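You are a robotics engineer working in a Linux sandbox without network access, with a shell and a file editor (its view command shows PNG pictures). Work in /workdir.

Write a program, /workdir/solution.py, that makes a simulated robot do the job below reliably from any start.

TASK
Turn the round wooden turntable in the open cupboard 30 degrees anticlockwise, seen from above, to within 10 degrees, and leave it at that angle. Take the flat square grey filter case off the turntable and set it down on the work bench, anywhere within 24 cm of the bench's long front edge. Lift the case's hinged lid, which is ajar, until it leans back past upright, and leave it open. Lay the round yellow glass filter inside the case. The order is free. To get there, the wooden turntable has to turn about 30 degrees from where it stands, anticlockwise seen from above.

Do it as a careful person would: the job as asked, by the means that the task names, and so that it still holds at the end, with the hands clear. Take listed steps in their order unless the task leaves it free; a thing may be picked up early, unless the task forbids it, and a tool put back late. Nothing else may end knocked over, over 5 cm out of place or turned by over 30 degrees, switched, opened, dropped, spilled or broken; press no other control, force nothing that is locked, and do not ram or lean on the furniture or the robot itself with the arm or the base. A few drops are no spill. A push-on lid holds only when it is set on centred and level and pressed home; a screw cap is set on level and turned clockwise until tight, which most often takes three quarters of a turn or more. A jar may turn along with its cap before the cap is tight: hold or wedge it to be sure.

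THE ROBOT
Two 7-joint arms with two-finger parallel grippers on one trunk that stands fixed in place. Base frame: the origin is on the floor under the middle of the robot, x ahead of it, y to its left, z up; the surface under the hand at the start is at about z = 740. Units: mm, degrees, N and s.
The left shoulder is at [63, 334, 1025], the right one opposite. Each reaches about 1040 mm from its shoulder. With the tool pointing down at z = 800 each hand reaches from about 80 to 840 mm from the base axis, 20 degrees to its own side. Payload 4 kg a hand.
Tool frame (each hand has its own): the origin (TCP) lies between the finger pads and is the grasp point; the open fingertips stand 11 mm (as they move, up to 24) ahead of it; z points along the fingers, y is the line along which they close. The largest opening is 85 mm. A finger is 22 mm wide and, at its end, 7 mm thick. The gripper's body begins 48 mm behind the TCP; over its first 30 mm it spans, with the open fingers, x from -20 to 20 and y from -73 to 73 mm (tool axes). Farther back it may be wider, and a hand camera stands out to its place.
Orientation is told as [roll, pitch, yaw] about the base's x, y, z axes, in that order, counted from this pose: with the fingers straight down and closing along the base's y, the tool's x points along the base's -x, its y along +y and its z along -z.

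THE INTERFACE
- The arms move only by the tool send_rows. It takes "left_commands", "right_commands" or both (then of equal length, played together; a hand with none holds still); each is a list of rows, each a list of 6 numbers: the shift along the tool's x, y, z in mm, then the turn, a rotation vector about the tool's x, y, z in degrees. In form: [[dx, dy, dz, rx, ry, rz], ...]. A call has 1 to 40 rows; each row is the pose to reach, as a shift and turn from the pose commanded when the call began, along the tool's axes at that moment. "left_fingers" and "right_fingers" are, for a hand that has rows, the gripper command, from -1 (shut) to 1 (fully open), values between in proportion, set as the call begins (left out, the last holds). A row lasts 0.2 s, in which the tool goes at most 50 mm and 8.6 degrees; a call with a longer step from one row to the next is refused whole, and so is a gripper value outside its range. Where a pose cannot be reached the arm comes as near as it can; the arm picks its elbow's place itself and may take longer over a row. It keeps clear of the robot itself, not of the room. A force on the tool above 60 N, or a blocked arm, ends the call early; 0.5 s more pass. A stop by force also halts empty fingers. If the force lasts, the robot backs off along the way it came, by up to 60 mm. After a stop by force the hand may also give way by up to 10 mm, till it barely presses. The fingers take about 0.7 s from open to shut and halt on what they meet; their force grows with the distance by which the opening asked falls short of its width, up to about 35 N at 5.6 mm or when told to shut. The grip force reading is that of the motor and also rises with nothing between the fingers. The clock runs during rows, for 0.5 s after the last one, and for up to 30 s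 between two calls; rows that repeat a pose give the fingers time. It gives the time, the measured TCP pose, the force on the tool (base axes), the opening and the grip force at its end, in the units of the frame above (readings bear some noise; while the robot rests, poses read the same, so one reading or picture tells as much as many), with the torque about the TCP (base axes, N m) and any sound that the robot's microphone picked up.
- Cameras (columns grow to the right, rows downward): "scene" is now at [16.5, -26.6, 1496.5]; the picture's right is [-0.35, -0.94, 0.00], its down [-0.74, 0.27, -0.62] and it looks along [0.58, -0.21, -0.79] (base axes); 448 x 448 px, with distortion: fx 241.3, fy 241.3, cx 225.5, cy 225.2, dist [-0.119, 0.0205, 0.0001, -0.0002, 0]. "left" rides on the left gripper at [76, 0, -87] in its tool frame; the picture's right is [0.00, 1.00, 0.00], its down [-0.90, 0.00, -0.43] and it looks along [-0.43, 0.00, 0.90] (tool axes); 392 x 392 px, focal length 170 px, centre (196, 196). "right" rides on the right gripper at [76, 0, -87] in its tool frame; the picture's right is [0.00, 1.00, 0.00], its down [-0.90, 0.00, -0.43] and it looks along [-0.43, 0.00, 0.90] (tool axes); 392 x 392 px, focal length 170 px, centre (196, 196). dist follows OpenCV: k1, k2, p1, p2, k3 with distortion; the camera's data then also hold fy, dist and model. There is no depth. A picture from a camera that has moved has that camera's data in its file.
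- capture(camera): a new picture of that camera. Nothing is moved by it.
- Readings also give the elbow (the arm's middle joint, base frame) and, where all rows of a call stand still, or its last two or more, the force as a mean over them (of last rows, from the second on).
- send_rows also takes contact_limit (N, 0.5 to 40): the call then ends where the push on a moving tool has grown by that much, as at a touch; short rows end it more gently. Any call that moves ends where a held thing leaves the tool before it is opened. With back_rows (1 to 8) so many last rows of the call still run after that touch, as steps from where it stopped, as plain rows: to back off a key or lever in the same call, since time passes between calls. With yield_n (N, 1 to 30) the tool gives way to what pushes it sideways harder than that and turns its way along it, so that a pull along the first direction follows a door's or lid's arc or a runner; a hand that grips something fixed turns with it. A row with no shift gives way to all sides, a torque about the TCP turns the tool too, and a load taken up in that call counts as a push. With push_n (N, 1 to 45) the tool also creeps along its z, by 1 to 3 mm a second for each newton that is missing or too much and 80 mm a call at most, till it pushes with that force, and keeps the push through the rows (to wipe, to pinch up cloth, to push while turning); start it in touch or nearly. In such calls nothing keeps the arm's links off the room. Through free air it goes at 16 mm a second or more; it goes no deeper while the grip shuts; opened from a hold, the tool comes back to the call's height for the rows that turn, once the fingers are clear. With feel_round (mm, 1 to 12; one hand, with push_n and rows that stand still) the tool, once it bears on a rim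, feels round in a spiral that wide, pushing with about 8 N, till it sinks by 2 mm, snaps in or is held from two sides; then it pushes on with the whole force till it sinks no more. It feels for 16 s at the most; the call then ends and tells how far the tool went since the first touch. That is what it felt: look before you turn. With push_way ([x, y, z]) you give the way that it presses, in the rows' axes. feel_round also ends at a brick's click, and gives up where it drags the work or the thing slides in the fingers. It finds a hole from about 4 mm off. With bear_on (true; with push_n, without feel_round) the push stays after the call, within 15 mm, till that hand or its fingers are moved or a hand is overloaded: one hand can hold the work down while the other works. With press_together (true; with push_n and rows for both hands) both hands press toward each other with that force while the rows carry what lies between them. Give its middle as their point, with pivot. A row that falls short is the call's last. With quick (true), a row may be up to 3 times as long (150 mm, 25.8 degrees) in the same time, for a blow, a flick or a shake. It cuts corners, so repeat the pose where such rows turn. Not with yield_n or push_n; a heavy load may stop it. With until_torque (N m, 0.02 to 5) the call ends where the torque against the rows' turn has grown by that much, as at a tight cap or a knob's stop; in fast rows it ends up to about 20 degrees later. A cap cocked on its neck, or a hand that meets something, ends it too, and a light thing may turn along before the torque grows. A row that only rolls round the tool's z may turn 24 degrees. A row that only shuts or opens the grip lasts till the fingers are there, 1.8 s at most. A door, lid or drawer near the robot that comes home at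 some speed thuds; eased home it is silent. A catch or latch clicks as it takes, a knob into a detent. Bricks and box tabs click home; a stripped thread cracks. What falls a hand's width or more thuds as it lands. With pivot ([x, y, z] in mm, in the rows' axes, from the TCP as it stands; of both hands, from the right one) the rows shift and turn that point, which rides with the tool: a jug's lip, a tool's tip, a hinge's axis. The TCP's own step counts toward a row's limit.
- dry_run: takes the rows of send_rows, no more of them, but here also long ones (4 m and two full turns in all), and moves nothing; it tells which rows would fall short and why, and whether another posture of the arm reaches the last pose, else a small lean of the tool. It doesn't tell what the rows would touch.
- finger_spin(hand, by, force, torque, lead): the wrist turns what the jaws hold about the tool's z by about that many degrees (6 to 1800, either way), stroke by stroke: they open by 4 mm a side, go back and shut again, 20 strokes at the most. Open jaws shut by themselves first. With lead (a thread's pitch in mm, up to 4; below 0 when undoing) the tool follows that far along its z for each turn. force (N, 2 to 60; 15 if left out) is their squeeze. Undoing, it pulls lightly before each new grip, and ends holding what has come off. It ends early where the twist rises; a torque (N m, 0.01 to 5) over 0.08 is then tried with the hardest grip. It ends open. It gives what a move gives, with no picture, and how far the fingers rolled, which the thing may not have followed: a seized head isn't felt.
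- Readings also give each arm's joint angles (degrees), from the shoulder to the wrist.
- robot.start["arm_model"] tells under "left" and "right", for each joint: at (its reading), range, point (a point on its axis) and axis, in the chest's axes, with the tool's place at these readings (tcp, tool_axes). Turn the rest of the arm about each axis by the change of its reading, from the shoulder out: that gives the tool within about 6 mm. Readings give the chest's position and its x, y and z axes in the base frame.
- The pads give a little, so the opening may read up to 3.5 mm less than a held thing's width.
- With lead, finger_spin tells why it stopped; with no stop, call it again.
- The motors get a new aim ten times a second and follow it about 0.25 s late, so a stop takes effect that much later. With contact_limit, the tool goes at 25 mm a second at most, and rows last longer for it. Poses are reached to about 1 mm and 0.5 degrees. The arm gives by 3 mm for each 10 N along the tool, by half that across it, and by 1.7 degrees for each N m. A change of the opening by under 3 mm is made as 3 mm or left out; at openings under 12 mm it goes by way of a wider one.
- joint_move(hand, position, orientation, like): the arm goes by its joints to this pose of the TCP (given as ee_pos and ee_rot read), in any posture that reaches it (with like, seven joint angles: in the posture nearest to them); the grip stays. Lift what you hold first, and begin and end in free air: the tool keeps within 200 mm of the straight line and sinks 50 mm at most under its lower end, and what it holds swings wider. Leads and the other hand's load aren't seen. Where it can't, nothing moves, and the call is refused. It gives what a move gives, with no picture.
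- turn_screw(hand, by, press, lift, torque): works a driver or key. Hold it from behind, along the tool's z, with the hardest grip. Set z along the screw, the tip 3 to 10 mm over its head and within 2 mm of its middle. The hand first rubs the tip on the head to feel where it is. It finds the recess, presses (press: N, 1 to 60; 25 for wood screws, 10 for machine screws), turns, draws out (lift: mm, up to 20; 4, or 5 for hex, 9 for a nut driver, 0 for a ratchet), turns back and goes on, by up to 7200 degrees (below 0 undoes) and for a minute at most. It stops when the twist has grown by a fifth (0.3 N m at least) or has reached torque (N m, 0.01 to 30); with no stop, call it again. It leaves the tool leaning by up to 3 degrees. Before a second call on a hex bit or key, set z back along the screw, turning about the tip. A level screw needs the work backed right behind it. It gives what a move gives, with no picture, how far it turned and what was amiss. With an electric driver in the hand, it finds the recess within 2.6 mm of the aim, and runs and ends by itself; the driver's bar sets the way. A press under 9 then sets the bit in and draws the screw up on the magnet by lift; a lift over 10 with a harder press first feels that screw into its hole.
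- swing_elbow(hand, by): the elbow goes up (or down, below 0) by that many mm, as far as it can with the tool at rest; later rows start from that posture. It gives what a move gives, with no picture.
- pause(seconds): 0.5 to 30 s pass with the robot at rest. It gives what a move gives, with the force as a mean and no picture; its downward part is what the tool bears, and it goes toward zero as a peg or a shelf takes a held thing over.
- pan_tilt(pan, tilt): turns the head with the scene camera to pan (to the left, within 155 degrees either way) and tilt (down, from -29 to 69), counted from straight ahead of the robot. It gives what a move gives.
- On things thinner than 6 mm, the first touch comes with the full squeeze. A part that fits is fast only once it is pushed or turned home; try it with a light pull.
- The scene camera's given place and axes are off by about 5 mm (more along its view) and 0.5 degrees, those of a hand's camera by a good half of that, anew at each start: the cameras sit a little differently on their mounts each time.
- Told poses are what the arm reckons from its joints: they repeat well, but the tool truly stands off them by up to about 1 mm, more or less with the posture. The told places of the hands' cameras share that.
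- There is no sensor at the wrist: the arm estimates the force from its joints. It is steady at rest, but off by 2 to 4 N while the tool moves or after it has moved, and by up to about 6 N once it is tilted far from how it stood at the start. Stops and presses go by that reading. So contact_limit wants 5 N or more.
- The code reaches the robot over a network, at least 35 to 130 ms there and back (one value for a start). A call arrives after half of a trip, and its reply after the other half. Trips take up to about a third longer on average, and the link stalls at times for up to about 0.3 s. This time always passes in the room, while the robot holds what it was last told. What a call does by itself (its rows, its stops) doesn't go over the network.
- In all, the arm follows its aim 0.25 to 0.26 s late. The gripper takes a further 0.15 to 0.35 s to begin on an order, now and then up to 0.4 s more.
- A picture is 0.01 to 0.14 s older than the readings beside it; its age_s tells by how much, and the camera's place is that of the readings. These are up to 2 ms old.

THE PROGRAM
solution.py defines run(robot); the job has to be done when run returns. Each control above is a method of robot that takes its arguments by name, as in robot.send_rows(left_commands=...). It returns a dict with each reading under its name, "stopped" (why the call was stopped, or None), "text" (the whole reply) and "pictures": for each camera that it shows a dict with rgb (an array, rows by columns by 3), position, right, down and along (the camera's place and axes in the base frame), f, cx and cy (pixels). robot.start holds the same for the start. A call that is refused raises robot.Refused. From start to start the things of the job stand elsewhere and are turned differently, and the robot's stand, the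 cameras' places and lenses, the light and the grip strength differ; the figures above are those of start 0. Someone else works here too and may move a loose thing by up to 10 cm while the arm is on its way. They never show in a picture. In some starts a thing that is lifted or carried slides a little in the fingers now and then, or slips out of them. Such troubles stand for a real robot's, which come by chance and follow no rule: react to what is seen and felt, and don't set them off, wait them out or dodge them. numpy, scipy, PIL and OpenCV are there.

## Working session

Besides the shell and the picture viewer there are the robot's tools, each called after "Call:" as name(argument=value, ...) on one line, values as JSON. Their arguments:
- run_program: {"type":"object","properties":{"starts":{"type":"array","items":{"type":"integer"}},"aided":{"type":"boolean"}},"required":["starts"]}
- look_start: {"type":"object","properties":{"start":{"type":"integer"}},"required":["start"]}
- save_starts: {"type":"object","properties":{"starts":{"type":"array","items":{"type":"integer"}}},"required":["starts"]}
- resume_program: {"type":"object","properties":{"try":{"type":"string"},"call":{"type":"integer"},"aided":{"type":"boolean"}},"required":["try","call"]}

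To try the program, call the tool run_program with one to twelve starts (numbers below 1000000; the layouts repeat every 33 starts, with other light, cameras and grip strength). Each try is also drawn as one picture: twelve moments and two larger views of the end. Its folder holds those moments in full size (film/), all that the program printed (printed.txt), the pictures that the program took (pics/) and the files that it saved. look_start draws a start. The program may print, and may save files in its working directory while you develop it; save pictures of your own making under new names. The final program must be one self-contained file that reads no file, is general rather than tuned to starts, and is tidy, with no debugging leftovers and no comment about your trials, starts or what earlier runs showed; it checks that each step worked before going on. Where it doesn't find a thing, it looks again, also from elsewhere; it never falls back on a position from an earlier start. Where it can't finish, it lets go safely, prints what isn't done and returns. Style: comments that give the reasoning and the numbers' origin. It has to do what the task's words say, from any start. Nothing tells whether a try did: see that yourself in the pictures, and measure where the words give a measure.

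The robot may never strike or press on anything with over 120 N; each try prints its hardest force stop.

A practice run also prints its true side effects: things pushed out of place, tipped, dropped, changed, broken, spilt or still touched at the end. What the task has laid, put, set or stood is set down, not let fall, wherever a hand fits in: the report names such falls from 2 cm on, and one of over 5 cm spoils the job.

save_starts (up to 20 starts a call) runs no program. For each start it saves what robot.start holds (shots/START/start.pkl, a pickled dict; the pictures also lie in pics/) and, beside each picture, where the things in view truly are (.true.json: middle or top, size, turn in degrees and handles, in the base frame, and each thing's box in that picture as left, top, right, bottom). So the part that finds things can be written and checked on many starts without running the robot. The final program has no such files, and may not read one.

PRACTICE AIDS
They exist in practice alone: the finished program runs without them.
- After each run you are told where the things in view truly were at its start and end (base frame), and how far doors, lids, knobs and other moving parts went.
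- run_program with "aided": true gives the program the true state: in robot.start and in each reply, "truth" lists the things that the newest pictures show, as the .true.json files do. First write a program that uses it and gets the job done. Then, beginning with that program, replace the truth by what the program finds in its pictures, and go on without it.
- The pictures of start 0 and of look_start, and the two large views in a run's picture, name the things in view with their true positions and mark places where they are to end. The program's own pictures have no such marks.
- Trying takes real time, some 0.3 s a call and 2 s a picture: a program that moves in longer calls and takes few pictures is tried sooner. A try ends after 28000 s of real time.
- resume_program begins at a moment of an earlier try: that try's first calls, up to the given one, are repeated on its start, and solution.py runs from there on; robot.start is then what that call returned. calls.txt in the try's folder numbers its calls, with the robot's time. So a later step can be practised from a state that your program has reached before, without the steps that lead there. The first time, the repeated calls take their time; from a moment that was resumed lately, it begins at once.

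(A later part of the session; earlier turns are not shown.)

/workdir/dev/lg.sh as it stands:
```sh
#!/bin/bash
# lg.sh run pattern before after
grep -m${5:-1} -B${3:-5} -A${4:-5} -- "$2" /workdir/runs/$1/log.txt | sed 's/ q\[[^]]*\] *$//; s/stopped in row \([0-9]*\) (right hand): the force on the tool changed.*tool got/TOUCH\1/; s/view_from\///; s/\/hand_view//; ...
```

Call:
run_program(starts=[100,106,113,114,115,122,130,131])

```text
start 100: the program ran to its end; ended at 449 s after 148 calls; force stops 0; side effects: none; picture: runs/024_start100/film.png
truly, at the start (base frame, mm): wooden turntable middle [960.0, -240.0, 973.0], turned to -0.0 degrees (shut 0.0, open 360.0); grey filter case middle [884.0, -135.0, 990.0], turned -135.0 degrees; bench front strip top [365.0, -50.0, 740.0], turned -90.0 degrees; grey filter case lid middle [888.0, -138.0, 1020.0], turned to 24.6 degrees (shut 0.0, open 125.0); yellow filter middle [300.0, 59.0, 743.0], turned -58.0 degrees; grey filter case top [885.0, -135.0, 986.0], turned -135.0 degrees; wide-angle lens front cap middle [532.0, 18.0, 841.0], turned -70.0 degrees; wide-angle lens focus ring middle [532.0, 18.0, 804.0], turned to 0.0 degrees (shut 0.0, open 120.0)
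truly, at the end (base frame, mm): wooden turntable middle [960.0, -240.0, 973.0], turned to 29.1 degrees (shut 0.0, open 360.0); grey filter case middle [390.0, -257.0, 747.0], turned -179.0 degrees; bench front strip top [365.0, -50.0, 740.0], turned -90.0 degrees; grey filter case lid middle [391.0, -330.0, 798.0], turned to 118.3 degrees (shut 0.0, open 125.0); yellow filter middle [393.0, -255.0, 747.0], turned -56.0 degrees; grey filter case top [390.0, -258.0, 743.0], turned -179.0 degrees; ultra-wide lens front cap middle [530.0, -120.0, 799.0], turned -115.0 degrees; ultra-wide lens focus ring middle [530.0, -120.0, 787.0], turned to 0.0 degrees (shut 0.0, open 120.0); ultra-wide lens middle [530.0, -120.0, 771.0], turned -115.0 degrees; ultra-wide lens aperture ring middle [530.0, -120.0, 760.0], turned to 0.0 degrees (shut 0.0, open 51.0); wide-angle lens front cap middle [532.0, 18.0, 841.0], turned -70.0 degrees; reportage lens front cap middle [622.0, -50.0, 829.0], turned -82.0 degrees; wide-angle lens focus ring middle [532.0, 18.0, 804.0], turned to 0.0 degrees (shut 0.0, open 120.0); wide-angle lens middle [532.0, 18.0, 792.0], turned -70.0 degrees; reportage lens focus ring middle [622.0, -50.0, 799.0], turned to 0.0 degrees (shut 0.0, open 120.0); reportage lens middle [622.0, -50.0, 786.0], turned -82.0 degrees
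truly, parts that move: wooden turntable turns from 0 (shut) to 360 (open) degrees: -0 at the start, -0 to 29.2 on the way, 29.1 at the end; grey filter case lid turns from 0 (shut) to 125 (open) degrees: 24.6 at the start, 24.6 to 118.3 on the way, 118.3 at the end; wide-angle lens focus ring turns from 0 (shut) to 120 (open) degrees: 0 at the start, 0 to 0 on the way, 0 at the end; cupboard wing latch turns from 0 (shut) to 90 (open) degrees: 90 at the start, 90 to 90 on the way, 90 at the end; right cupboard door turns from 0 (shut) to 128 (open) degrees: 128 at the start, 128 to 128 on the way, 128 at the end; telephoto lens aperture ring turns from 0 (shut) to 51 (open) degrees: 0 at the start, 0 to 0 on the way, 0 at the end; portrait lens focus ring turns from 0 (shut) to 120 (open) degrees: 0 at the start, 0 to 0 on the way, 0 at the end; ultra-wide lens focus ring turns from 0 (shut) to 120 (open) degrees: 0 at the start, 0 to 0 on the way, 0 at the end
setting the case on the bench: stopped in row 6 (right hand): the held thing left the tool; the commanded pose is now the measured one
Done: turntable at 29 degrees, lid at 122 degrees.

start 106: the program ran to its end; ended at 274 s after 124 calls; force stops 0; side effects: none; picture: runs/024_start106/film.png
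truly, at the start (base frame, mm): wooden turntable middle [910.0, -240.0, 973.0], turned to -0.0 degrees (shut 0.0, open 360.0); grey filter case middle [834.0, -135.0, 990.0], turned -135.0 degrees; bench front strip top [315.0, -50.0, 740.0], turned -90.0 degrees; grey filter case lid middle [838.0, -138.0, 1020.0], turned to 24.6 degrees (shut 0.0, open 125.0); yellow filter middle [346.0, 39.0, 743.0], turned 44.0 degrees; grey filter case top [835.0, -135.0, 986.0], turned -135.0 degrees; wide-angle lens front cap middle [482.0, 18.0, 841.0], turned -70.0 degrees; wide-angle lens focus ring middle [482.0, 18.0, 804.0], turned to 0.0 degrees (shut 0.0, open 120.0); wide-angle lens middle [482.0, 18.0, 792.0], turned -70.0 degrees; ultra-wide lens front cap middle [480.0, -120.0, 799.0], turned -115.0 degrees; reportage lens front cap middle [572.0, -50.0, 829.0], turned -82.0 degrees
truly, at the end (base frame, mm): wooden turntable middle [910.0, -240.0, 973.0], turned to 28.9 degrees (shut 0.0, open 360.0); grey filter case middle [347.0, -226.0, 747.0], turned -180.0 degrees; bench front strip top [315.0, -50.0, 740.0], turned -90.0 degrees; grey filter case lid middle [347.0, -300.0, 797.0], turned to 118.7 degrees (shut 0.0, open 125.0); yellow filter middle [345.0, -228.0, 747.0], turned 134.0 degrees; grey filter case top [347.0, -227.0, 743.0], turned -180.0 degrees; ultra-wide lens front cap middle [480.0, -120.0, 799.0], turned -115.0 degrees; ultra-wide lens focus ring middle [480.0, -120.0, 787.0], turned to 0.0 degrees (shut 0.0, open 120.0); ultra-wide lens middle [480.0, -120.0, 771.0], turned -115.0 degrees; ultra-wide lens aperture ring middle [480.0, -120.0, 760.0], turned to 0.0 degrees (shut 0.0, open 51.0); wide-angle lens front cap middle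 [482.0, 18.0, 841.0], turned -70.0 degrees; reportage lens front cap middle [572.0, -50.0, 829.0], turned -82.0 degrees; wide-angle lens focus ring middle [482.0, 18.0, 804.0], turned to 0.0 degrees (shut 0.0, open 120.0); wide-angle lens middle [482.0, 18.0, 792.0], turned -70.0 degrees; reportage lens focus ring middle [572.0, -50.0, 799.0], turned to 0.0 degrees (shut 0.0, open 120.0); reportage lens middle [572.0, -50.0, 786.0], turned -82.0 degrees
truly, parts that move: wooden turntable turns from 0 (shut) to 360 (open) degrees: -0 at the start, -0 to 28.9 on the way, 28.9 at the end; grey filter case lid turns from 0 (shut) to 125 (open) degrees: 24.6 at the start, 24.6 to 118.7 on the way, 118.7 at the end; wide-angle lens focus ring turns from 0 (shut) to 120 (open) degrees: 0 at the start, 0 to 0 on the way, 0 at the end; cupboard wing latch turns from 0 (shut) to 90 (open) degrees: 90 at the start, 90 to 90 on the way, 90 at the end; right cupboard door turns from 0 (shut) to 128 (open) degrees: 128 at the start, 128 to 128 on the way, 128 at the end; telephoto lens aperture ring turns from 0 (shut) to 51 (open) degrees: 0 at the start, 0 to 0 on the way, 0 at the end; ultra-wide lens focus ring turns from 0 (shut) to 120 (open) degrees: 0 at the start, 0 to 0 on the way, 0 at the end; macro lens aperture ring turns from 0 (shut) to 60 (open) degrees: 0 at the start, 0 to 0 on the way, 0 at the end
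setting the case on the bench: stopped in row 40 (right hand): the held thing left the tool; the commanded pose is now the measured one
Done: turntable at 29 degrees, lid at 122 degrees.

start 113: the program ran to its end; ended at 301 s after 125 calls; force stops 0; side effects: none; picture: runs/024_start113/film.png
truly, at the start (base frame, mm): wooden turntable middle [910.0, -190.0, 973.0], turned to -0.0 degrees (shut 0.0, open 360.0); grey filter case middle [822.0, -103.0, 990.0], turned -81.0 degrees; bench front strip top [315.0, 0.0, 740.0], turned -90.0 degrees; grey filter case lid middle [827.0, -103.0, 1020.0], turned to 24.6 degrees (shut 0.0, open 125.0); yellow filter middle [327.0, 82.0, 743.0], turned -137.0 degrees; grey filter case top [823.0, -103.0, 986.0], turned -81.0 degrees; wide-angle lens front cap middle [482.0, 68.0, 841.0], turned -70.0 degrees; cupboard wing latch middle [540.0, -545.0, 1172.0], turned to 90.0 degrees (shut 0.0, open 90.0); wide-angle lens focus ring middle [482.0, 68.0, 804.0], turned to 0.0 degrees (shut 0.0, open 120.0); wide-angle lens middle [482.0, 68.0, 792.0], turned -70.0 degrees
truly, at the end (base frame, mm): wooden turntable middle [910.0, -189.0, 973.0], turned to 30.4 degrees (shut 0.0, open 360.0); grey filter case middle [346.0, -233.0, 747.0], turned 1.0 degrees; bench front strip top [315.0, 0.0, 740.0], turned -90.0 degrees; grey filter case lid middle [346.0, -160.0, 797.0], turned to 118.3 degrees (shut 0.0, open 125.0); yellow filter middle [346.0, -232.0, 747.0], turned -137.0 degrees; grey filter case top [346.0, -232.0, 743.0], turned 1.0 degrees; ultra-wide lens front cap middle [480.0, -70.0, 799.0], turned -115.0 degrees; ultra-wide lens focus ring middle [480.0, -70.0, 787.0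], turned to 0.0 degrees (shut 0.0, open 120.0); ultra-wide lens middle [480.0, -70.0, 771.0], turned -115.0 degrees; right cupboard door middle [646.0, -455.0, 990.0], turned to 128.0 degrees (shut 0.0, open 128.0); cupboard wing latch middle [540.0, -545.0, 1172.0], turned to 90.0 degrees (shut 0.0, open 90.0); wide-angle lens front cap middle [482.0, 68.0, 841.0], turned -70.0 degrees; reportage lens front cap middle [572.0, 0.0, 829.0], turned -82.0 degrees; reportage lens focus ring middle [572.0, 0.0, 799.0], turned to 0.0 degrees (shut 0.0, open 120.0); wide-angle lens focus ring middle [482.0, 68.0, 804.0], turned to 0.0 degrees (shut 0.0, open 120.0); wide-angle lens middle [482.0, 68.0, 792.0], turned -70.0 degrees
truly, parts that move: wooden turntable turns from 0 (shut) to 360 (open) degrees: -0 at the start, -0 to 30.4 on the way, 30.4 at the end; grey filter case lid turns from 0 (shut) to 125 (open) degrees: 24.6 at the start, 24.5 to 118.6 on the way, 118.3 at the end; cupboard wing latch turns from 0 (shut) to 90 (open) degrees: 90 at the start, 90 to 90 on the way, 90 at the end; wide-angle lens focus ring turns from 0 (shut) to 120 (open) degrees: 0 at the start, 0 to 0 on the way, 0 at the end; right cupboard door turns from 0 (shut) to 128 (open) degrees: 128 at the start, 128 to 128 on the way, 128 at the end; telephoto lens aperture ring turns from 0 (shut) to 51 (open) degrees: 0 at the start, 0 to 0 on the way, 0 at the end; portrait lens focus ring turns from 0 (shut) to 120 (open) degrees: 0 at the start, 0 to 0 on the way, 0 at the end; telephoto lens focus ring turns from 0 (shut) to 120 (open) degrees: 0 at the start, 0 to 0 on the way, 0 at the end
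setting the case on the bench: stopped in row 26 (right hand): the held thing left the tool; the commanded pose is now the measured one
opening the lid: there is no free way for the arm
opening the lid: there is no free way for the arm
opening the lid: there is no free way for the arm
Done: turntable at 30 degrees, lid at 118 degrees.

start 114: the program ran to its end; ended at 232 s after 101 calls; force stops 0; side effects: none; picture: runs/024_start114/film.png
truly, at the start (base frame, mm): wooden turntable middle [910.0, -190.0, 973.0], turned to -0.0 degrees (shut 0.0, open 360.0); grey filter case middle [854.0, -118.0, 990.0], turned -72.0 degrees; bench front strip top [315.0, 0.0, 740.0], turned -90.0 degrees; grey filter case lid middle [859.0, -117.0, 1020.0], turned to 24.6 degrees (shut 0.0, open 125.0); yellow filter middle [321.0, 82.0, 743.0], turned -117.0 degrees; grey filter case top [855.0, -118.0, 986.0], turned -72.0 degrees; cupboard wing latch middle [540.0, -545.0, 1172.0], turned to 90.0 degrees (shut 0.0, open 90.0); wide-angle lens front cap middle [482.0, 68.0, 841.0], turned -70.0 degrees; right cupboard door middle [646.0, -455.0, 990.0], turned to 128.0 degrees (shut 0.0, open 128.0); wide-angle lens focus ring middle [482.0, 68.0, 804.0], turned to 0.0 degrees (shut 0.0, open 120.0); wide-angle lens middle [482.0, 68.0, 792.0], turned -70.0 degrees; reportage lens front cap middle [572.0, 0.0, 829.0], turned -82.0 degrees; ultra-wide lens front cap middle [480.0, -70.0, 799.0], turned -115.0 degrees
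truly, at the end (base frame, mm): wooden turntable middle [910.0, -190.0, 973.0], turned to 29.1 degrees (shut 0.0, open 360.0); grey filter case middle [342.0, -232.0, 747.0], turned 0.0 degrees; bench front strip top [315.0, 0.0, 740.0], turned -90.0 degrees; grey filter case lid middle [342.0, -159.0, 798.0], turned to 118.1 degrees (shut 0.0, open 125.0); yellow filter middle [342.0, -230.0, 747.0], turned -117.0 degrees; grey filter case top [342.0, -231.0, 743.0], turned 0.0 degrees; ultra-wide lens front cap middle [480.0, -70.0, 799.0], turned -115.0 degrees; ultra-wide lens focus ring middle [480.0, -70.0, 787.0], turned to 0.0 degrees (shut 0.0, open 120.0); ultra-wide lens middle [480.0, -70.0, 771.0], turned -115.0 degrees; ultra-wide lens aperture ring middle [480.0, -70.0, 760.0], turned to 0.0 degrees (shut 0.0, open 51.0); right cupboard door middle [646.0, -455.0, 990.0], turned to 128.0 degrees (shut 0.0, open 128.0); cupboard wing latch middle [540.0, -545.0, 1172.0], turned to 90.0 degrees (shut 0.0, open 90.0); wide-angle lens front cap middle [482.0, 68.0, 841.0], turned -70.0 degrees; reportage lens front cap middle [572.0, 0.0, 829.0], turned -82.0 degrees; wide-angle lens focus ring middle [482.0, 68.0, 804.0], turned to 0.0 degrees (shut 0.0, open 120.0); reportage lens focus ring middle [572.0, 0.0, 799.0], turned to 0.0 degrees (shut 0.0, open 120.0)
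truly, parts that move: wooden turntable turns from 0 (shut) to 360 (open) degrees: -0 at the start, -0 to 29.1 on the way, 29.1 at the end; grey filter case lid turns from 0 (shut) to 125 (open) degrees: 24.6 at the start, 23.7 to 118.1 on the way, 118.1 at the end; cupboard wing latch turns from 0 (shut) to 90 (open) degrees: 90 at the start, 90 to 90 on the way, 90 at the end; right cupboard door turns from 0 (shut) to 128 (open) degrees: 128 at the start, 128 to 128 on the way, 128 at the end; wide-angle lens focus ring turns from 0 (shut) to 120 (open) degrees: 0 at the start, 0 to 0 on the way, 0 at the end; telephoto lens aperture ring turns from 0 (shut) to 51 (open) degrees: 0 at the start, 0 to 0 on the way, 0 at the end; portrait lens focus ring turns from 0 (shut) to 120 (open) degrees: 0 at the start, 0 to 0 on the way, 0 at the end; telephoto lens focus ring turns from 0 (shut) to 120 (open) degrees: 0 at the start, 0 to 0 on the way, 0 at the end
Done: turntable at 29 degrees, lid at 117 degrees.

start 115: the program ran to its end; ended at 519 s after 216 calls; force stops 0; side effects: none; picture: runs/024_start115/film.png
truly, at the start (base frame, mm): wooden turntable middle [910.0, -190.0, 973.0], turned to -0.0 degrees (shut 0.0, open 360.0); grey filter case middle [832.0, -114.0, 990.0], turned 45.0 degrees; bench front strip top [315.0, 0.0, 740.0], turned -90.0 degrees; grey filter case lid middle [828.0, -110.0, 1020.0], turned to 24.6 degrees (shut 0.0, open 125.0); yellow filter middle [360.0, 55.0, 743.0], turned -128.0 degrees; grey filter case top [831.0, -113.0, 986.0], turned 45.0 degrees; wide-angle lens front cap middle [482.0, 68.0, 841.0], turned -70.0 degrees; cupboard wing latch middle [540.0, -545.0, 1172.0], turned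 to 90.0 degrees (shut 0.0, open 90.0); wide-angle lens focus ring middle [482.0, 68.0, 804.0], turned to 0.0 degrees (shut 0.0, open 120.0); wide-angle lens middle [482.0, 68.0, 792.0], turned -70.0 degrees
truly, at the end (base frame, mm): wooden turntable middle [910.0, -189.0, 973.0], turned to 31.9 degrees (shut 0.0, open 360.0); grey filter case middle [344.0, -168.0, 747.0], turned -61.0 degrees; bench front strip top [315.0, 0.0, 740.0], turned -90.0 degrees; grey filter case lid middle [407.0, -133.0, 798.0], turned to 118.2 degrees (shut 0.0, open 125.0); yellow filter middle [346.0, -168.0, 747.0], turned -44.0 degrees; grey filter case top [344.0, -168.0, 743.0], turned -61.0 degrees; ultra-wide lens front cap middle [480.0, -70.0, 799.0], turned -115.0 degrees; ultra-wide lens focus ring middle [480.0, -70.0, 787.0], turned to 0.0 degrees (shut 0.0, open 120.0); ultra-wide lens middle [480.0, -70.0, 771.0], turned -115.0 degrees; ultra-wide lens aperture ring middle [480.0, -70.0, 760.0], turned to 0.0 degrees (shut 0.0, open 51.0); right cupboard door middle [646.0, -455.0, 990.0], turned to 128.0 degrees (shut 0.0, open 128.0); wide-angle lens front cap middle [482.0, 68.0, 841.0], turned -70.0 degrees; reportage lens front cap middle [572.0, 0.0, 829.0], turned -82.0 degrees; wide-angle lens focus ring middle [482.0, 68.0, 804.0], turned to 0.0 degrees (shut 0.0, open 120.0); reportage lens focus ring middle [572.0, 0.0, 799.0], turned to 0.0 degrees (shut 0.0, open 120.0); wide-angle lens middle [482.0, 68.0, 792.0], turned -70.0 degrees
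truly, parts that move: wooden turntable turns from 0 (shut) to 360 (open) degrees: -0 at the start, -15.4 to 31.9 on the way, 31.9 at the end; grey filter case lid turns from 0 (shut) to 125 (open) degrees: 24.6 at the start, 22.5 to 118.2 on the way, 118.2 at the end; cupboard wing latch turns from 0 (shut) to 90 (open) degrees: 90 at the start, 90 to 90 on the way, 90 at the end; wide-angle lens focus ring turns from 0 (shut) to 120 (open) degrees: 0 at the start, 0 to 0 on the way, 0 at the end; right cupboard door turns from 0 (shut) to 128 (open) degrees: 128 at the start, 128 to 128 on the way, 128 at the end; telephoto lens aperture ring turns from 0 (shut) to 51 (open) degrees: 0 at the start, 0 to 0 on the way, 0 at the end; portrait lens focus ring turns from 0 (shut) to 120 (open) degrees: 0 at the start, 0 to 0 on the way, 0 at the end; telephoto lens focus ring turns from 0 (shut) to 120 (open) degrees: 0 at the start, 0 to 0 on the way, 0 at the end
laying the filter in the case: stopped in row 10 (right hand): the held thing left the tool; the commanded pose is now the measured one
laying the filter in the case: the filter cannot be brought into the tray
laying the filter in the case: the filter is no longer where it was
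Done: turntable at 31 degrees, lid at 118 degrees.

start 122: the program ran to its end; ended at 325 s after 81 calls; force stops 0; side effects: filter case tipped; filter case was dropped, not set down; grey filter case was let fall 19 cm into its place; picture: runs/024_start122/film.png
truly, at the start (base frame, mm): wooden turntable middle [910.0, -190.0, 973.0], turned to -0.0 degrees (shut 0.0, open 360.0); grey filter case middle [848.0, -123.0, 990.0], turned -4.0 degrees; bench front strip top [315.0, 0.0, 740.0], turned -90.0 degrees; grey filter case lid middle [848.0, -118.0, 1020.0], turned to 24.6 degrees (shut 0.0, open 125.0); yellow filter middle [221.0, 22.0, 743.0], turned 168.0 degrees; grey filter case top [848.0, -122.0, 986.0], turned -4.0 degrees; wide-angle lens front cap middle [482.0, 68.0, 841.0], turned -70.0 degrees; cupboard wing latch middle [540.0, -545.0, 1172.0], turned to 90.0 degrees (shut 0.0, open 90.0); wide-angle lens focus ring middle [482.0, 68.0, 804.0], turned to 0.0 degrees (shut 0.0, open 120.0); wide-angle lens middle [482.0, 68.0, 792.0], turned -70.0 degrees; reportage lens front cap middle [572.0, 0.0, 829.0], turned -82.0 degrees; ultra-wide lens front cap middle [480.0, -70.0, 799.0], turned -115.0 degrees
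truly, at the end (base frame, mm): wooden turntable middle [911.0, -189.0, 973.0], turned to 32.0 degrees (shut 0.0, open 360.0); grey filter case middle [666.0, -121.0, 754.0], turned 178.0 degrees; bench front strip top [315.0, 0.0, 740.0], turned -90.0 degrees; grey filter case lid middle [666.0, -122.0, 742.0], turned to 2.6 degrees (shut 0.0, open 125.0); yellow filter middle [221.0, 22.0, 743.0], turned 168.0 degrees; grey filter case top [667.0, -120.0, 758.0], turned 178.0 degrees; ultra-wide lens front cap middle [479.0, -70.0, 799.0], turned -116.0 degrees; ultra-wide lens focus ring middle [479.0, -70.0, 787.0], turned to 0.0 degrees (shut 0.0, open 120.0); ultra-wide lens middle [479.0, -70.0, 771.0], turned -116.0 degrees; ultra-wide lens aperture ring middle [479.0, -70.0, 760.0], turned to 0.0 degrees (shut 0.0, open 51.0); right cupboard door middle [646.0, -455.0, 990.0], turned to 128.0 degrees (shut 0.0, open 128.0); wide-angle lens front cap middle [482.0, 68.0, 841.0], turned -70.0 degrees; reportage lens front cap middle [572.0, 0.0, 829.0], turned -82.0 degrees; wide-angle lens focus ring middle [482.0, 68.0, 804.0], turned to 0.0 degrees (shut 0.0, open 120.0); reportage lens focus ring middle [572.0, 0.0, 799.0], turned to 0.0 degrees (shut 0.0, open 120.0); wide-angle lens middle [482.0, 68.0, 792.0], turned -70.0 degrees
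truly, parts that move: wooden turntable turns from 0 (shut) to 360 (open) degrees: -0 at the start, -0 to 32 on the way, 32 at the end; grey filter case lid turns from 0 (shut) to 125 (open) degrees: 24.6 at the start, 2.6 to 24.8 on the way, 2.6 at the end; cupboard wing latch turns from 0 (shut) to 90 (open) degrees: 90 at the start, 90 to 90 on the way, 90 at the end; wide-angle lens focus ring turns from 0 (shut) to 120 (open) degrees: 0 at the start, 0 to 0 on the way, 0 at the end; right cupboard door turns from 0 (shut) to 128 (open) degrees: 128 at the start, 128 to 128 on the way, 128 at the end; portrait lens focus ring turns from 0 (shut) to 120 (open) degrees: 0 at the start, 0 to 0 on the way, 0 at the end; telephoto lens aperture ring turns from 0 (shut) to 51 (open) degrees: 0 at the start, 0 to 0 on the way, 0 at the end; left cupboard door turns from 0 (shut) to 125 (open) degrees: 0 at the start, 0 to 0 on the way, 0 at the end
setting the case on the bench: stopped in row 8 (right hand): the held thing left the tool; the commanded pose is now the measured one
setting the case on the bench: there is no free way for the arm
setting the case on the bench: there is no free way for the arm
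setting the case on the bench: there is no free way for the arm
setting the case on the bench: there is no free way for the arm
Not done: setting the case on the bench, opening the lid, laying the filter in the case

start 130: the program ran to its end; ended at 225 s after 96 calls; force stops 0; side effects: none; picture: runs/024_start130/film.png
truly, at the start (base frame, mm): wooden turntable middle [960.0, -190.0, 973.0], turned to -0.0 degrees (shut 0.0, open 360.0); grey filter case middle [896.0, -121.0, 990.0], turned -85.0 degrees; bench front strip top [365.0, 0.0, 740.0], turned -90.0 degrees; grey filter case lid middle [901.0, -121.0, 1020.0], turned to 24.6 degrees (shut 0.0, open 125.0); yellow filter middle [405.0, 62.0, 743.0], turned -3.0 degrees; grey filter case top [897.0, -121.0, 986.0], turned -85.0 degrees; wide-angle lens front cap middle [532.0, 68.0, 841.0], turned -70.0 degrees; wide-angle lens focus ring middle [532.0, 68.0, 804.0], turned to 0.0 degrees (shut 0.0, open 120.0); wide-angle lens middle [532.0, 68.0, 792.0], turned -70.0 degrees
truly, at the end (base frame, mm): wooden turntable middle [960.0, -190.0, 973.0], turned to 29.4 degrees (shut 0.0, open 360.0); grey filter case middle [386.0, -261.0, 747.0], turned -1.0 degrees; bench front strip top [365.0, 0.0, 740.0], turned -90.0 degrees; grey filter case lid middle [388.0, -188.0, 797.0], turned to 118.3 degrees (shut 0.0, open 125.0); yellow filter middle [387.0, -259.0, 747.0], turned -92.0 degrees; grey filter case top [386.0, -261.0, 743.0], turned -1.0 degrees; ultra-wide lens front cap middle [530.0, -70.0, 799.0], turned -115.0 degrees; ultra-wide lens focus ring middle [530.0, -70.0, 787.0], turned to 0.0 degrees (shut 0.0, open 120.0); ultra-wide lens middle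 [530.0, -70.0, 771.0], turned -115.0 degrees; ultra-wide lens aperture ring middle [530.0, -70.0, 760.0], turned to 0.0 degrees (shut 0.0, open 51.0); right cupboard door middle [696.0, -455.0, 990.0], turned to 128.0 degrees (shut 0.0, open 128.0); wide-angle lens front cap middle [532.0, 68.0, 841.0], turned -70.0 degrees; reportage lens front cap middle [622.0, 0.0, 829.0], turned -82.0 degrees; wide-angle lens focus ring middle [532.0, 68.0, 804.0], turned to 0.0 degrees (shut 0.0, open 120.0); reportage lens focus ring middle [622.0, 0.0, 799.0], turned to 0.0 degrees (shut 0.0, open 120.0); wide-angle lens middle [532.0, 68.0, 792.0], turned -70.0 degrees
truly, parts that move: wooden turntable turns from 0 (shut) to 360 (open) degrees: -0 at the start, -0 to 29.4 on the way, 29.4 at the end; grey filter case lid turns from 0 (shut) to 125 (open) degrees: 24.6 at the start, 22.7 to 118.4 on the way, 118.3 at the end; wide-angle lens focus ring turns from 0 (shut) to 120 (open) degrees: 0 at the start, 0 to 0 on the way, 0 at the end; right cupboard door turns from 0 (shut) to 128 (open) degrees: 128 at the start, 128 to 128 on the way, 128 at the end; cupboard wing latch turns from 0 (shut) to 90 (open) degrees: 90 at the start, 90 to 90 on the way, 90 at the end; telephoto lens aperture ring turns from 0 (shut) to 51 (open) degrees: 0 at the start, 0 to 0 on the way, 0 at the end; ultra-wide lens focus ring turns from 0 (shut) to 120 (open) degrees: 0 at the start, 0 to 0 on the way, 0 at the end; portrait lens focus ring turns from 0 (shut) to 120 (open) degrees: 0 at the start, 0 to 0 on the way, 0 at the end
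Done: turntable at 30 degrees, lid at 123 degrees.

start 131: the program ran to its end; ended at 252 s after 99 calls; force stops 0; side effects: none; picture: runs/024_start131/film.png
truly, at the start (base frame, mm): wooden turntable middle [910.0, -190.0, 973.0], turned to -0.0 degrees (shut 0.0, open 360.0); grey filter case middle [844.0, -118.0, 990.0], turned -56.0 degrees; bench front strip top [315.0, 0.0, 740.0], turned -90.0 degrees; grey filter case lid middle [848.0, -116.0, 1020.0], turned to 24.6 degrees (shut 0.0, open 125.0); yellow filter middle [360.0, 64.0, 743.0], turned 110.0 degrees; grey filter case top [845.0, -118.0, 986.0], turned -56.0 degrees; wide-angle lens front cap middle [482.0, 68.0, 841.0], turned -70.0 degrees; wide-angle lens focus ring middle [482.0, 68.0, 804.0], turned to 0.0 degrees (shut 0.0, open 120.0); wide-angle lens middle [482.0, 68.0, 792.0], turned -70.0 degrees; reportage lens front cap middle [572.0, 0.0, 829.0], turned -82.0 degrees
truly, at the end (base frame, mm): wooden turntable middle [910.0, -189.0, 973.0], turned to 31.4 degrees (shut 0.0, open 360.0); grey filter case middle [339.0, -143.0, 747.0], turned -61.0 degrees; bench front strip top [315.0, 0.0, 740.0], turned -90.0 degrees; grey filter case lid middle [403.0, -108.0, 797.0], turned to 118.3 degrees (shut 0.0, open 125.0); yellow filter middle [341.0, -143.0, 747.0], turned 155.0 degrees; grey filter case top [340.0, -143.0, 743.0], turned -61.0 degrees; ultra-wide lens front cap middle [480.0, -70.0, 799.0], turned -115.0 degrees; ultra-wide lens focus ring middle [480.0, -70.0, 787.0], turned to 0.0 degrees (shut 0.0, open 120.0); ultra-wide lens middle [480.0, -70.0, 771.0], turned -115.0 degrees; right cupboard door middle [646.0, -455.0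, 990.0], turned to 128.0 degrees (shut 0.0, open 128.0); wide-angle lens front cap middle [482.0, 68.0, 841.0], turned -70.0 degrees; reportage lens front cap middle [572.0, 0.0, 829.0], turned -82.0 degrees; wide-angle lens focus ring middle [482.0, 68.0, 804.0], turned to 0.0 degrees (shut 0.0, open 120.0); reportage lens focus ring middle [572.0, 0.0, 799.0], turned to 0.0 degrees (shut 0.0, open 120.0); wide-angle lens middle [482.0, 68.0, 792.0], turned -70.0 degrees; reportage lens middle [572.0, 0.0, 786.0], turned -82.0 degrees
truly, parts that move: wooden turntable turns from 0 (shut) to 360 (open) degrees: -0 at the start, -0 to 31.4 on the way, 31.4 at the end; grey filter case lid turns from 0 (shut) to 125 (open) degrees: 24.6 at the start, 23.5 to 118.3 on the way, 118.3 at the end; wide-angle lens focus ring turns from 0 (shut) to 120 (open) degrees: 0 at the start, 0 to 0 on the way, 0 at the end; right cupboard door turns from 0 (shut) to 128 (open) degrees: 128 at the start, 128 to 128 on the way, 128 at the end; cupboard wing latch turns from 0 (shut) to 90 (open) degrees: 90 at the start, 90 to 90 on the way, 90 at the end; telephoto lens aperture ring turns from 0 (shut) to 51 (open) degrees: 0 at the start, 0 to 0 on the way, 0 at the end; portrait lens focus ring turns from 0 (shut) to 120 (open) degrees: 0 at the start, 0 to 0 on the way, 0 at the end; macro lens aperture ring turns from 0 (shut) to 60 (open) degrees: 0 at the start, 0 to 0 on the way, 0 at the end
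Done: turntable at 30 degrees, lid at 118 degrees.
```

View /workdir/runs/024_start122/film.png

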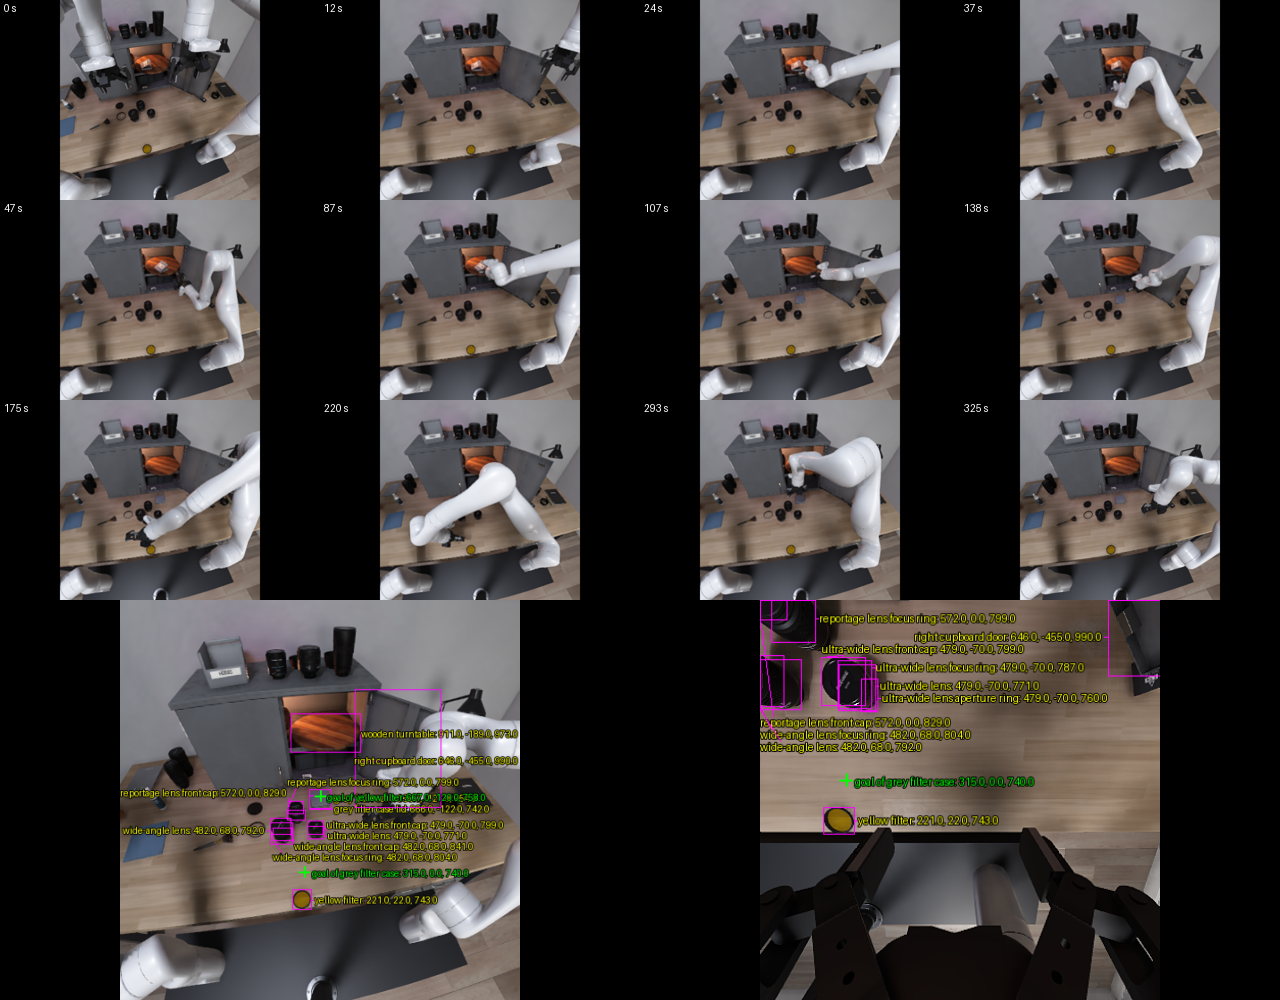

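```bash
cd /workdir; for s in 100 106 113 122; do echo == $s; dev/lg.sh 024_start$s 'left the tool' 4 1; done; echo == 115; dev/lg.sh 024_start115 'left the tool' 4 1; head -c 1500 runs/024_start122/calls.txt | tail -c 400; ls runs/024_start122 runs/024_start122/film
```

```text
== 100
PIC 6 take_case/confirm_case 
 [14] confirm_case Case([ 844.4 -184. 983. ] f164.5 l25.2) 
 [14] feel t71.1 [ 798.1 -218.5 1009. ] gap 2.9 F[-0.5, -2.4, 1.7]
 [14] feel t72.3 [ 798.4 -219. 1024.5] gap 2.9 F[0.7, -1, -0.1]
 [14] feel stopped in row 6 (right hand): the held thing left the tool; the commanded pose is now the measured one t73.8 [ 699.6 -219.1 1024.2] gap 0.0 F[1.7, -1.3, -0.5]
 [14] feel t74.9 [ 699.8 -219.3 1024.6] gap 13.9 F[1.4, -1.8, -0.2]
== 106
PIC 6 take_case/confirm_case 
 [15] confirm_case Case([ 794.7 -184.4 983. ] f163.9 l25.0) 
 [15] feel t73.9 [ 747.9 -219.1 1009.5] gap 2.9 F[-1.2, 0.1, 1.1]
 [15] feel t75.0 [ 747.8 -218.9 1024.9] gap 2.9 F[1.3, 0.6, -1.2]
 [15] feel stopped in row 40 (right hand): the held thing left the tool; the commanded pose is now the measured one t83.8 [ 333. -206.8 795.3] gap 0.0 F[0.1, 0.1, 0]
 [15] feel t85.0 [ 333.1 -206.8 795.3] gap 14.0 F[0.1, 0.1, 0.1]
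== 113
PIC 6 take_case/confirm_case 
 [14] confirm_case Case([ 792.9 -156.4 983. ] f-141.7 l25.1) 
 [14] feel t72.5 [ 736.8 -142.5 1008.9] gap 2.7 F[1, -1.1, -0.3]
 [14] feel t73.7 [ 737.1 -142.5 1024.9] gap 2.7 F[-2.3, -2.1, 0.8]
 [14] feel stopped in row 26 (right hand): the held thing left the tool; the commanded pose is now the measured one t79.3 [ 506.3 -180. 795.4] gap 0.0 F[-0.4, 0.4, -2.1]
 [14] feel t80.5 [ 506.7 -180.5 795.1] gap 13.9 F[-0.1, 0.8, -2.2]
== 122
PIC 6 take_case/confirm_case 
 [56] confirm_case Case([ 825.6 -160.9 983. ] f-61.8 l24.0) 
 [56] feel t102.2 [ 813.2 -218.6 1008.6] gap 2.7 F[0.8, 0, 1.6]
 [56] feel t103.5 [ 813.4 -218.5 1024.1] gap 2.7 F[0.1, 0.1, -0.9]
 [56] feel stopped in row 8 (right hand): the held thing left the tool; the commanded pose is now the measured one t105.5 [ 680.1 -218.6 1024.5] gap 0.0 F[1.1, 0.7, 1.2]
 [56] feel t106.9 [ 680.2 -218.4 1024.2] gap 14.1 F[1.2, 1, 1.5]
== 115
 [55] feel t273.5 [ 268.3 -151.2 789.5] gap 62.5 F[0.3, 1.6, -0.5]
PIC 20 attempt/lay_filter/place_filter 
 [58] search_case Case([ 341.1 -172.2 740. ] f-60.7 l116.3) 0.48 
 [64] search_case Case([ 259.8 -174.1 740. ] f0.0 l42.1) 0.33 
 [64] feel stopped in row 10 (right hand): the held thing left the tool; the commanded pose is now the measured one t284.9 [ 268.1 -151. 861.8] gap 31.9 F[0.1, 1.1, -1.3]
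 [64] feel t286.7 [ 268.4 -151. 861.7] gap 70.8 F[0.1, 1.5, -1.2]
200.4 s joint_move
56 200.6 s capture
57 220.4 s joint_move
58 223.6 s joint_move
59 223.7 s capture
60 240.9 s joint_move
61 242.6 s joint_move
62 244.8 s joint_move
63 244.9 s capture
64 265.2 s joint_move
65 267.3 s joint_move
66 269.5 s joint_move
67 271.6 s joint_move
68 273.9 s joint_move
69 274.1 s capture
70 293.4 s joint_move
71 296.1 s joint_move
72 298.8 s joint_move
73 298.9 s capture
runs/024_start122:
calls.txt
data.pkl
film
film.png
log.txt
pics
printed.txt
solution.py

runs/024_start122/film:
00_0s.png
01_12s.png
02_24s.png
03_37s.png
04_47s.png
05_87s.png
06_107s.png
07_138s.png
08_175s.png
09_220s.png
10_293s.png
11_325s.png
```

```bash
cd /workdir && for s in 114 130 131 115; do echo == $s; dev/lg.sh 024_start$s '\] lower' 4 0; done; echo; echo ==100; dev/lg.sh 024_start100 'left the tool' 0 60 | grep -v ' JM \|travel\|^PIC' | cut -c1-150
```

```text
== 114
 [14] feel t74.7 [ 771.4 -146.8 1009.2] gap 2.9 F[1.7, 4, 0.7]
 [14] feel t75.9 [ 771.7 -146.6 1023.9] gap 2.9 F[2.1, 2.8, -0.3]
 [14] feel t85.4 [ 296.7 -264. 790.9] gap 2.9 F[2.2, 3.3, 1.4]
 [14] feel stopped in row 8 (right hand): the force on the tool changed by as much as was asked; the commanded pose now lies on the row's line, as far along as t t87.8 [ 296.4 -264.3 764.8] 
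 [14] lower -1.17 
== 130
 [13] feel t73.9 [ 818.6 -142.6 1009.1] gap 2.9 F[-0.2, 2.9, 0.7]
 [13] feel t75.0 [ 818.5 -141.8 1024.4] gap 2.9 F[-1.7, 3.6, -1.3]
 [13] feel t84.8 [ 342.3 -294.7 790.7] gap 2.9 F[-1.2, 3.6, -2.7]
 [13] feel stopped in row 8 (right hand): the force on the tool changed by as much as was asked; the commanded pose now lies on the row's line, as far along as t t87.1 [ 342.9 -293.9 765.8] 
 [13] lower -0.17 
== 131
 [32] feel t90.2 [ 810. -256.7 1009.1] gap 2.8 F[-1.7, 1.4, 0.4]
 [32] feel t91.4 [ 809.7 -256.5 1024.2] gap 2.8 F[1, -0.7, -0.2]
 [32] feel t102.4 [ 283.5 -133.7 790.5] gap 2.8 F[0.4, 0.8, 1.8]
 [32] feel stopped in row 8 (right hand): the force on the tool changed by as much as was asked; the commanded pose now lies on the row's line, as far along as t t104.7 [ 283.7 -133. 766.5] 
 [32] lower 0.53 
== 115
 [32] feel t91.8 [ 848.4 -151.8 1008.7] gap 2.9 F[0.9, 1.2, -1.9]
 [32] feel t93.0 [ 848.4 -151.7 1024.3] gap 2.9 F[1.8, -0.5, -3.8]
 [32] feel t104.9 [ 282.5 -162.5 791.3] gap 2.9 F[3.9, 0.4, 0.2]
 [32] feel stopped in row 8 (right hand): the force on the tool changed by as much as was asked; the commanded pose now lies on the row's line, as far along as t t107.2 [ 283.8 -163.1 766. ]
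 [32] lower 0.03 

==100
 [14] feel stopped in row 6 (right hand): the held thing left the tool; the commanded pose is now the measured one t73.8 [ 699.6 -219.1 1024.2] gap 0.
 [14] feel t74.9 [ 699.8 -219.3 1024.6] gap 13.9 F[1.4, -1.8, -0.2]
 [14] feel t76.5 [ 636.1 -201.8 1030.3] gap 13.9 F[1, -2.2, 0.6]
setting the case on the bench: stopped in row 6 (right hand): the held thing left the tool; the commanded pose is now the measured one
 [14] plan Plan([ 647.2 -219.3 829.4] z[ 0.6 0.2 -0.8] q[-26. 52. -50. 114. -55. -28. 84.] sp43) 
 [14] feel t78.3 [ 636.1 -201.4 1030.4] gap 85.2 F[1, -2.1, 0.6]
 [19] search_case Case([ 906.6 -224.6 740. ] f-178.4 l31.6) 0.35 
 [34] search_case Case([863.4 -83.1 740. ] f-0.8 l124.4) 0.34 
 [38] search_case Case([ 890.1 -175.1 740. ] f-177.8 l34.0) 0.42 
 [52] search_case Case([ 906.2 -224.4 740. ] f-178.6 l31.6) 0.34 
 [52] plan Plan([ 334.4 -202.3 829.4] z[ 0.2 -0.6 -0.8] q[ 38. 41. -26. 119. -130. -67. 8.] sp39) 
 [56] search_case Case([ 271.3 -205.5 740. ] f-175.6 l18.1) 0.19 
 [68] search_case Case([ 262.8 -280. 740. ] f0.2 l56.9) 0.43 
 [68] plan Plan([284.9 9.6 829.4] z[ 0.5 -0.4 -0.8] q[ 68. 46. -22. 104. -127. -71. 23.] sp32) 
 [72] search_case Case([534.9 -21.1 740. ] f-95.9 l40.7) 0.22 
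 [85] search_case Case([ 290.7 -115.9 740. ] f0.1 l77.5) 0.30 
 [85] plan Plan([299.9 150.9 944.1] z[ 0.2 0.1 -1. ] q[ 40. 35. -46. 91. -138. -58. 116.] sp62) 
 [88] search_case Case([273.5 61.4 740. ] f-139.8 l13.7) 0.20 
 [99] search_case Case([290.8 49.9 740. ] f-0.2 l89.4) 0.46 
 [99] plan Plan([ 534.9 -359.6 829.4] z[ 0.5 0.4 -0.8] q[-29. 36. -5. 126. -98. 31. 153.] sp26) 
 [103] search_case Case([ 805.4 -254.6 740. ] f-179.0 l17.7) 0.21 
 [117] search_case Case([ 535.6 -440.1 740. ] f148.8 l64.7) 0.30 
 [117] plan Plan([549.9 -99.1 944.1] z[ 0.2 0.1 -1. ] q[ 41. 28. 27. 94. -22. 48. 29.] sp48) 
 [121] search_case Case([504.4 47.5 740. ] f64.8 l8.4) 0.30 
 [133] search_case Case([504.1 46.8 740. ] f-27.0 l61.8) 0.33 
 [133] plan Plan([516.1 200. 829.4] z[ 0.6 0. -0.8] q[ 68. 55. 8. 74. 47. 42. -98.] sp61) 
 [137] search_case Case([788.7 208.9 740. ] f144.1 l26.0) 0.27 
 [150] search_case Case([763.4 195. 740. ] f-179.5 l43.5) 0.48 
```

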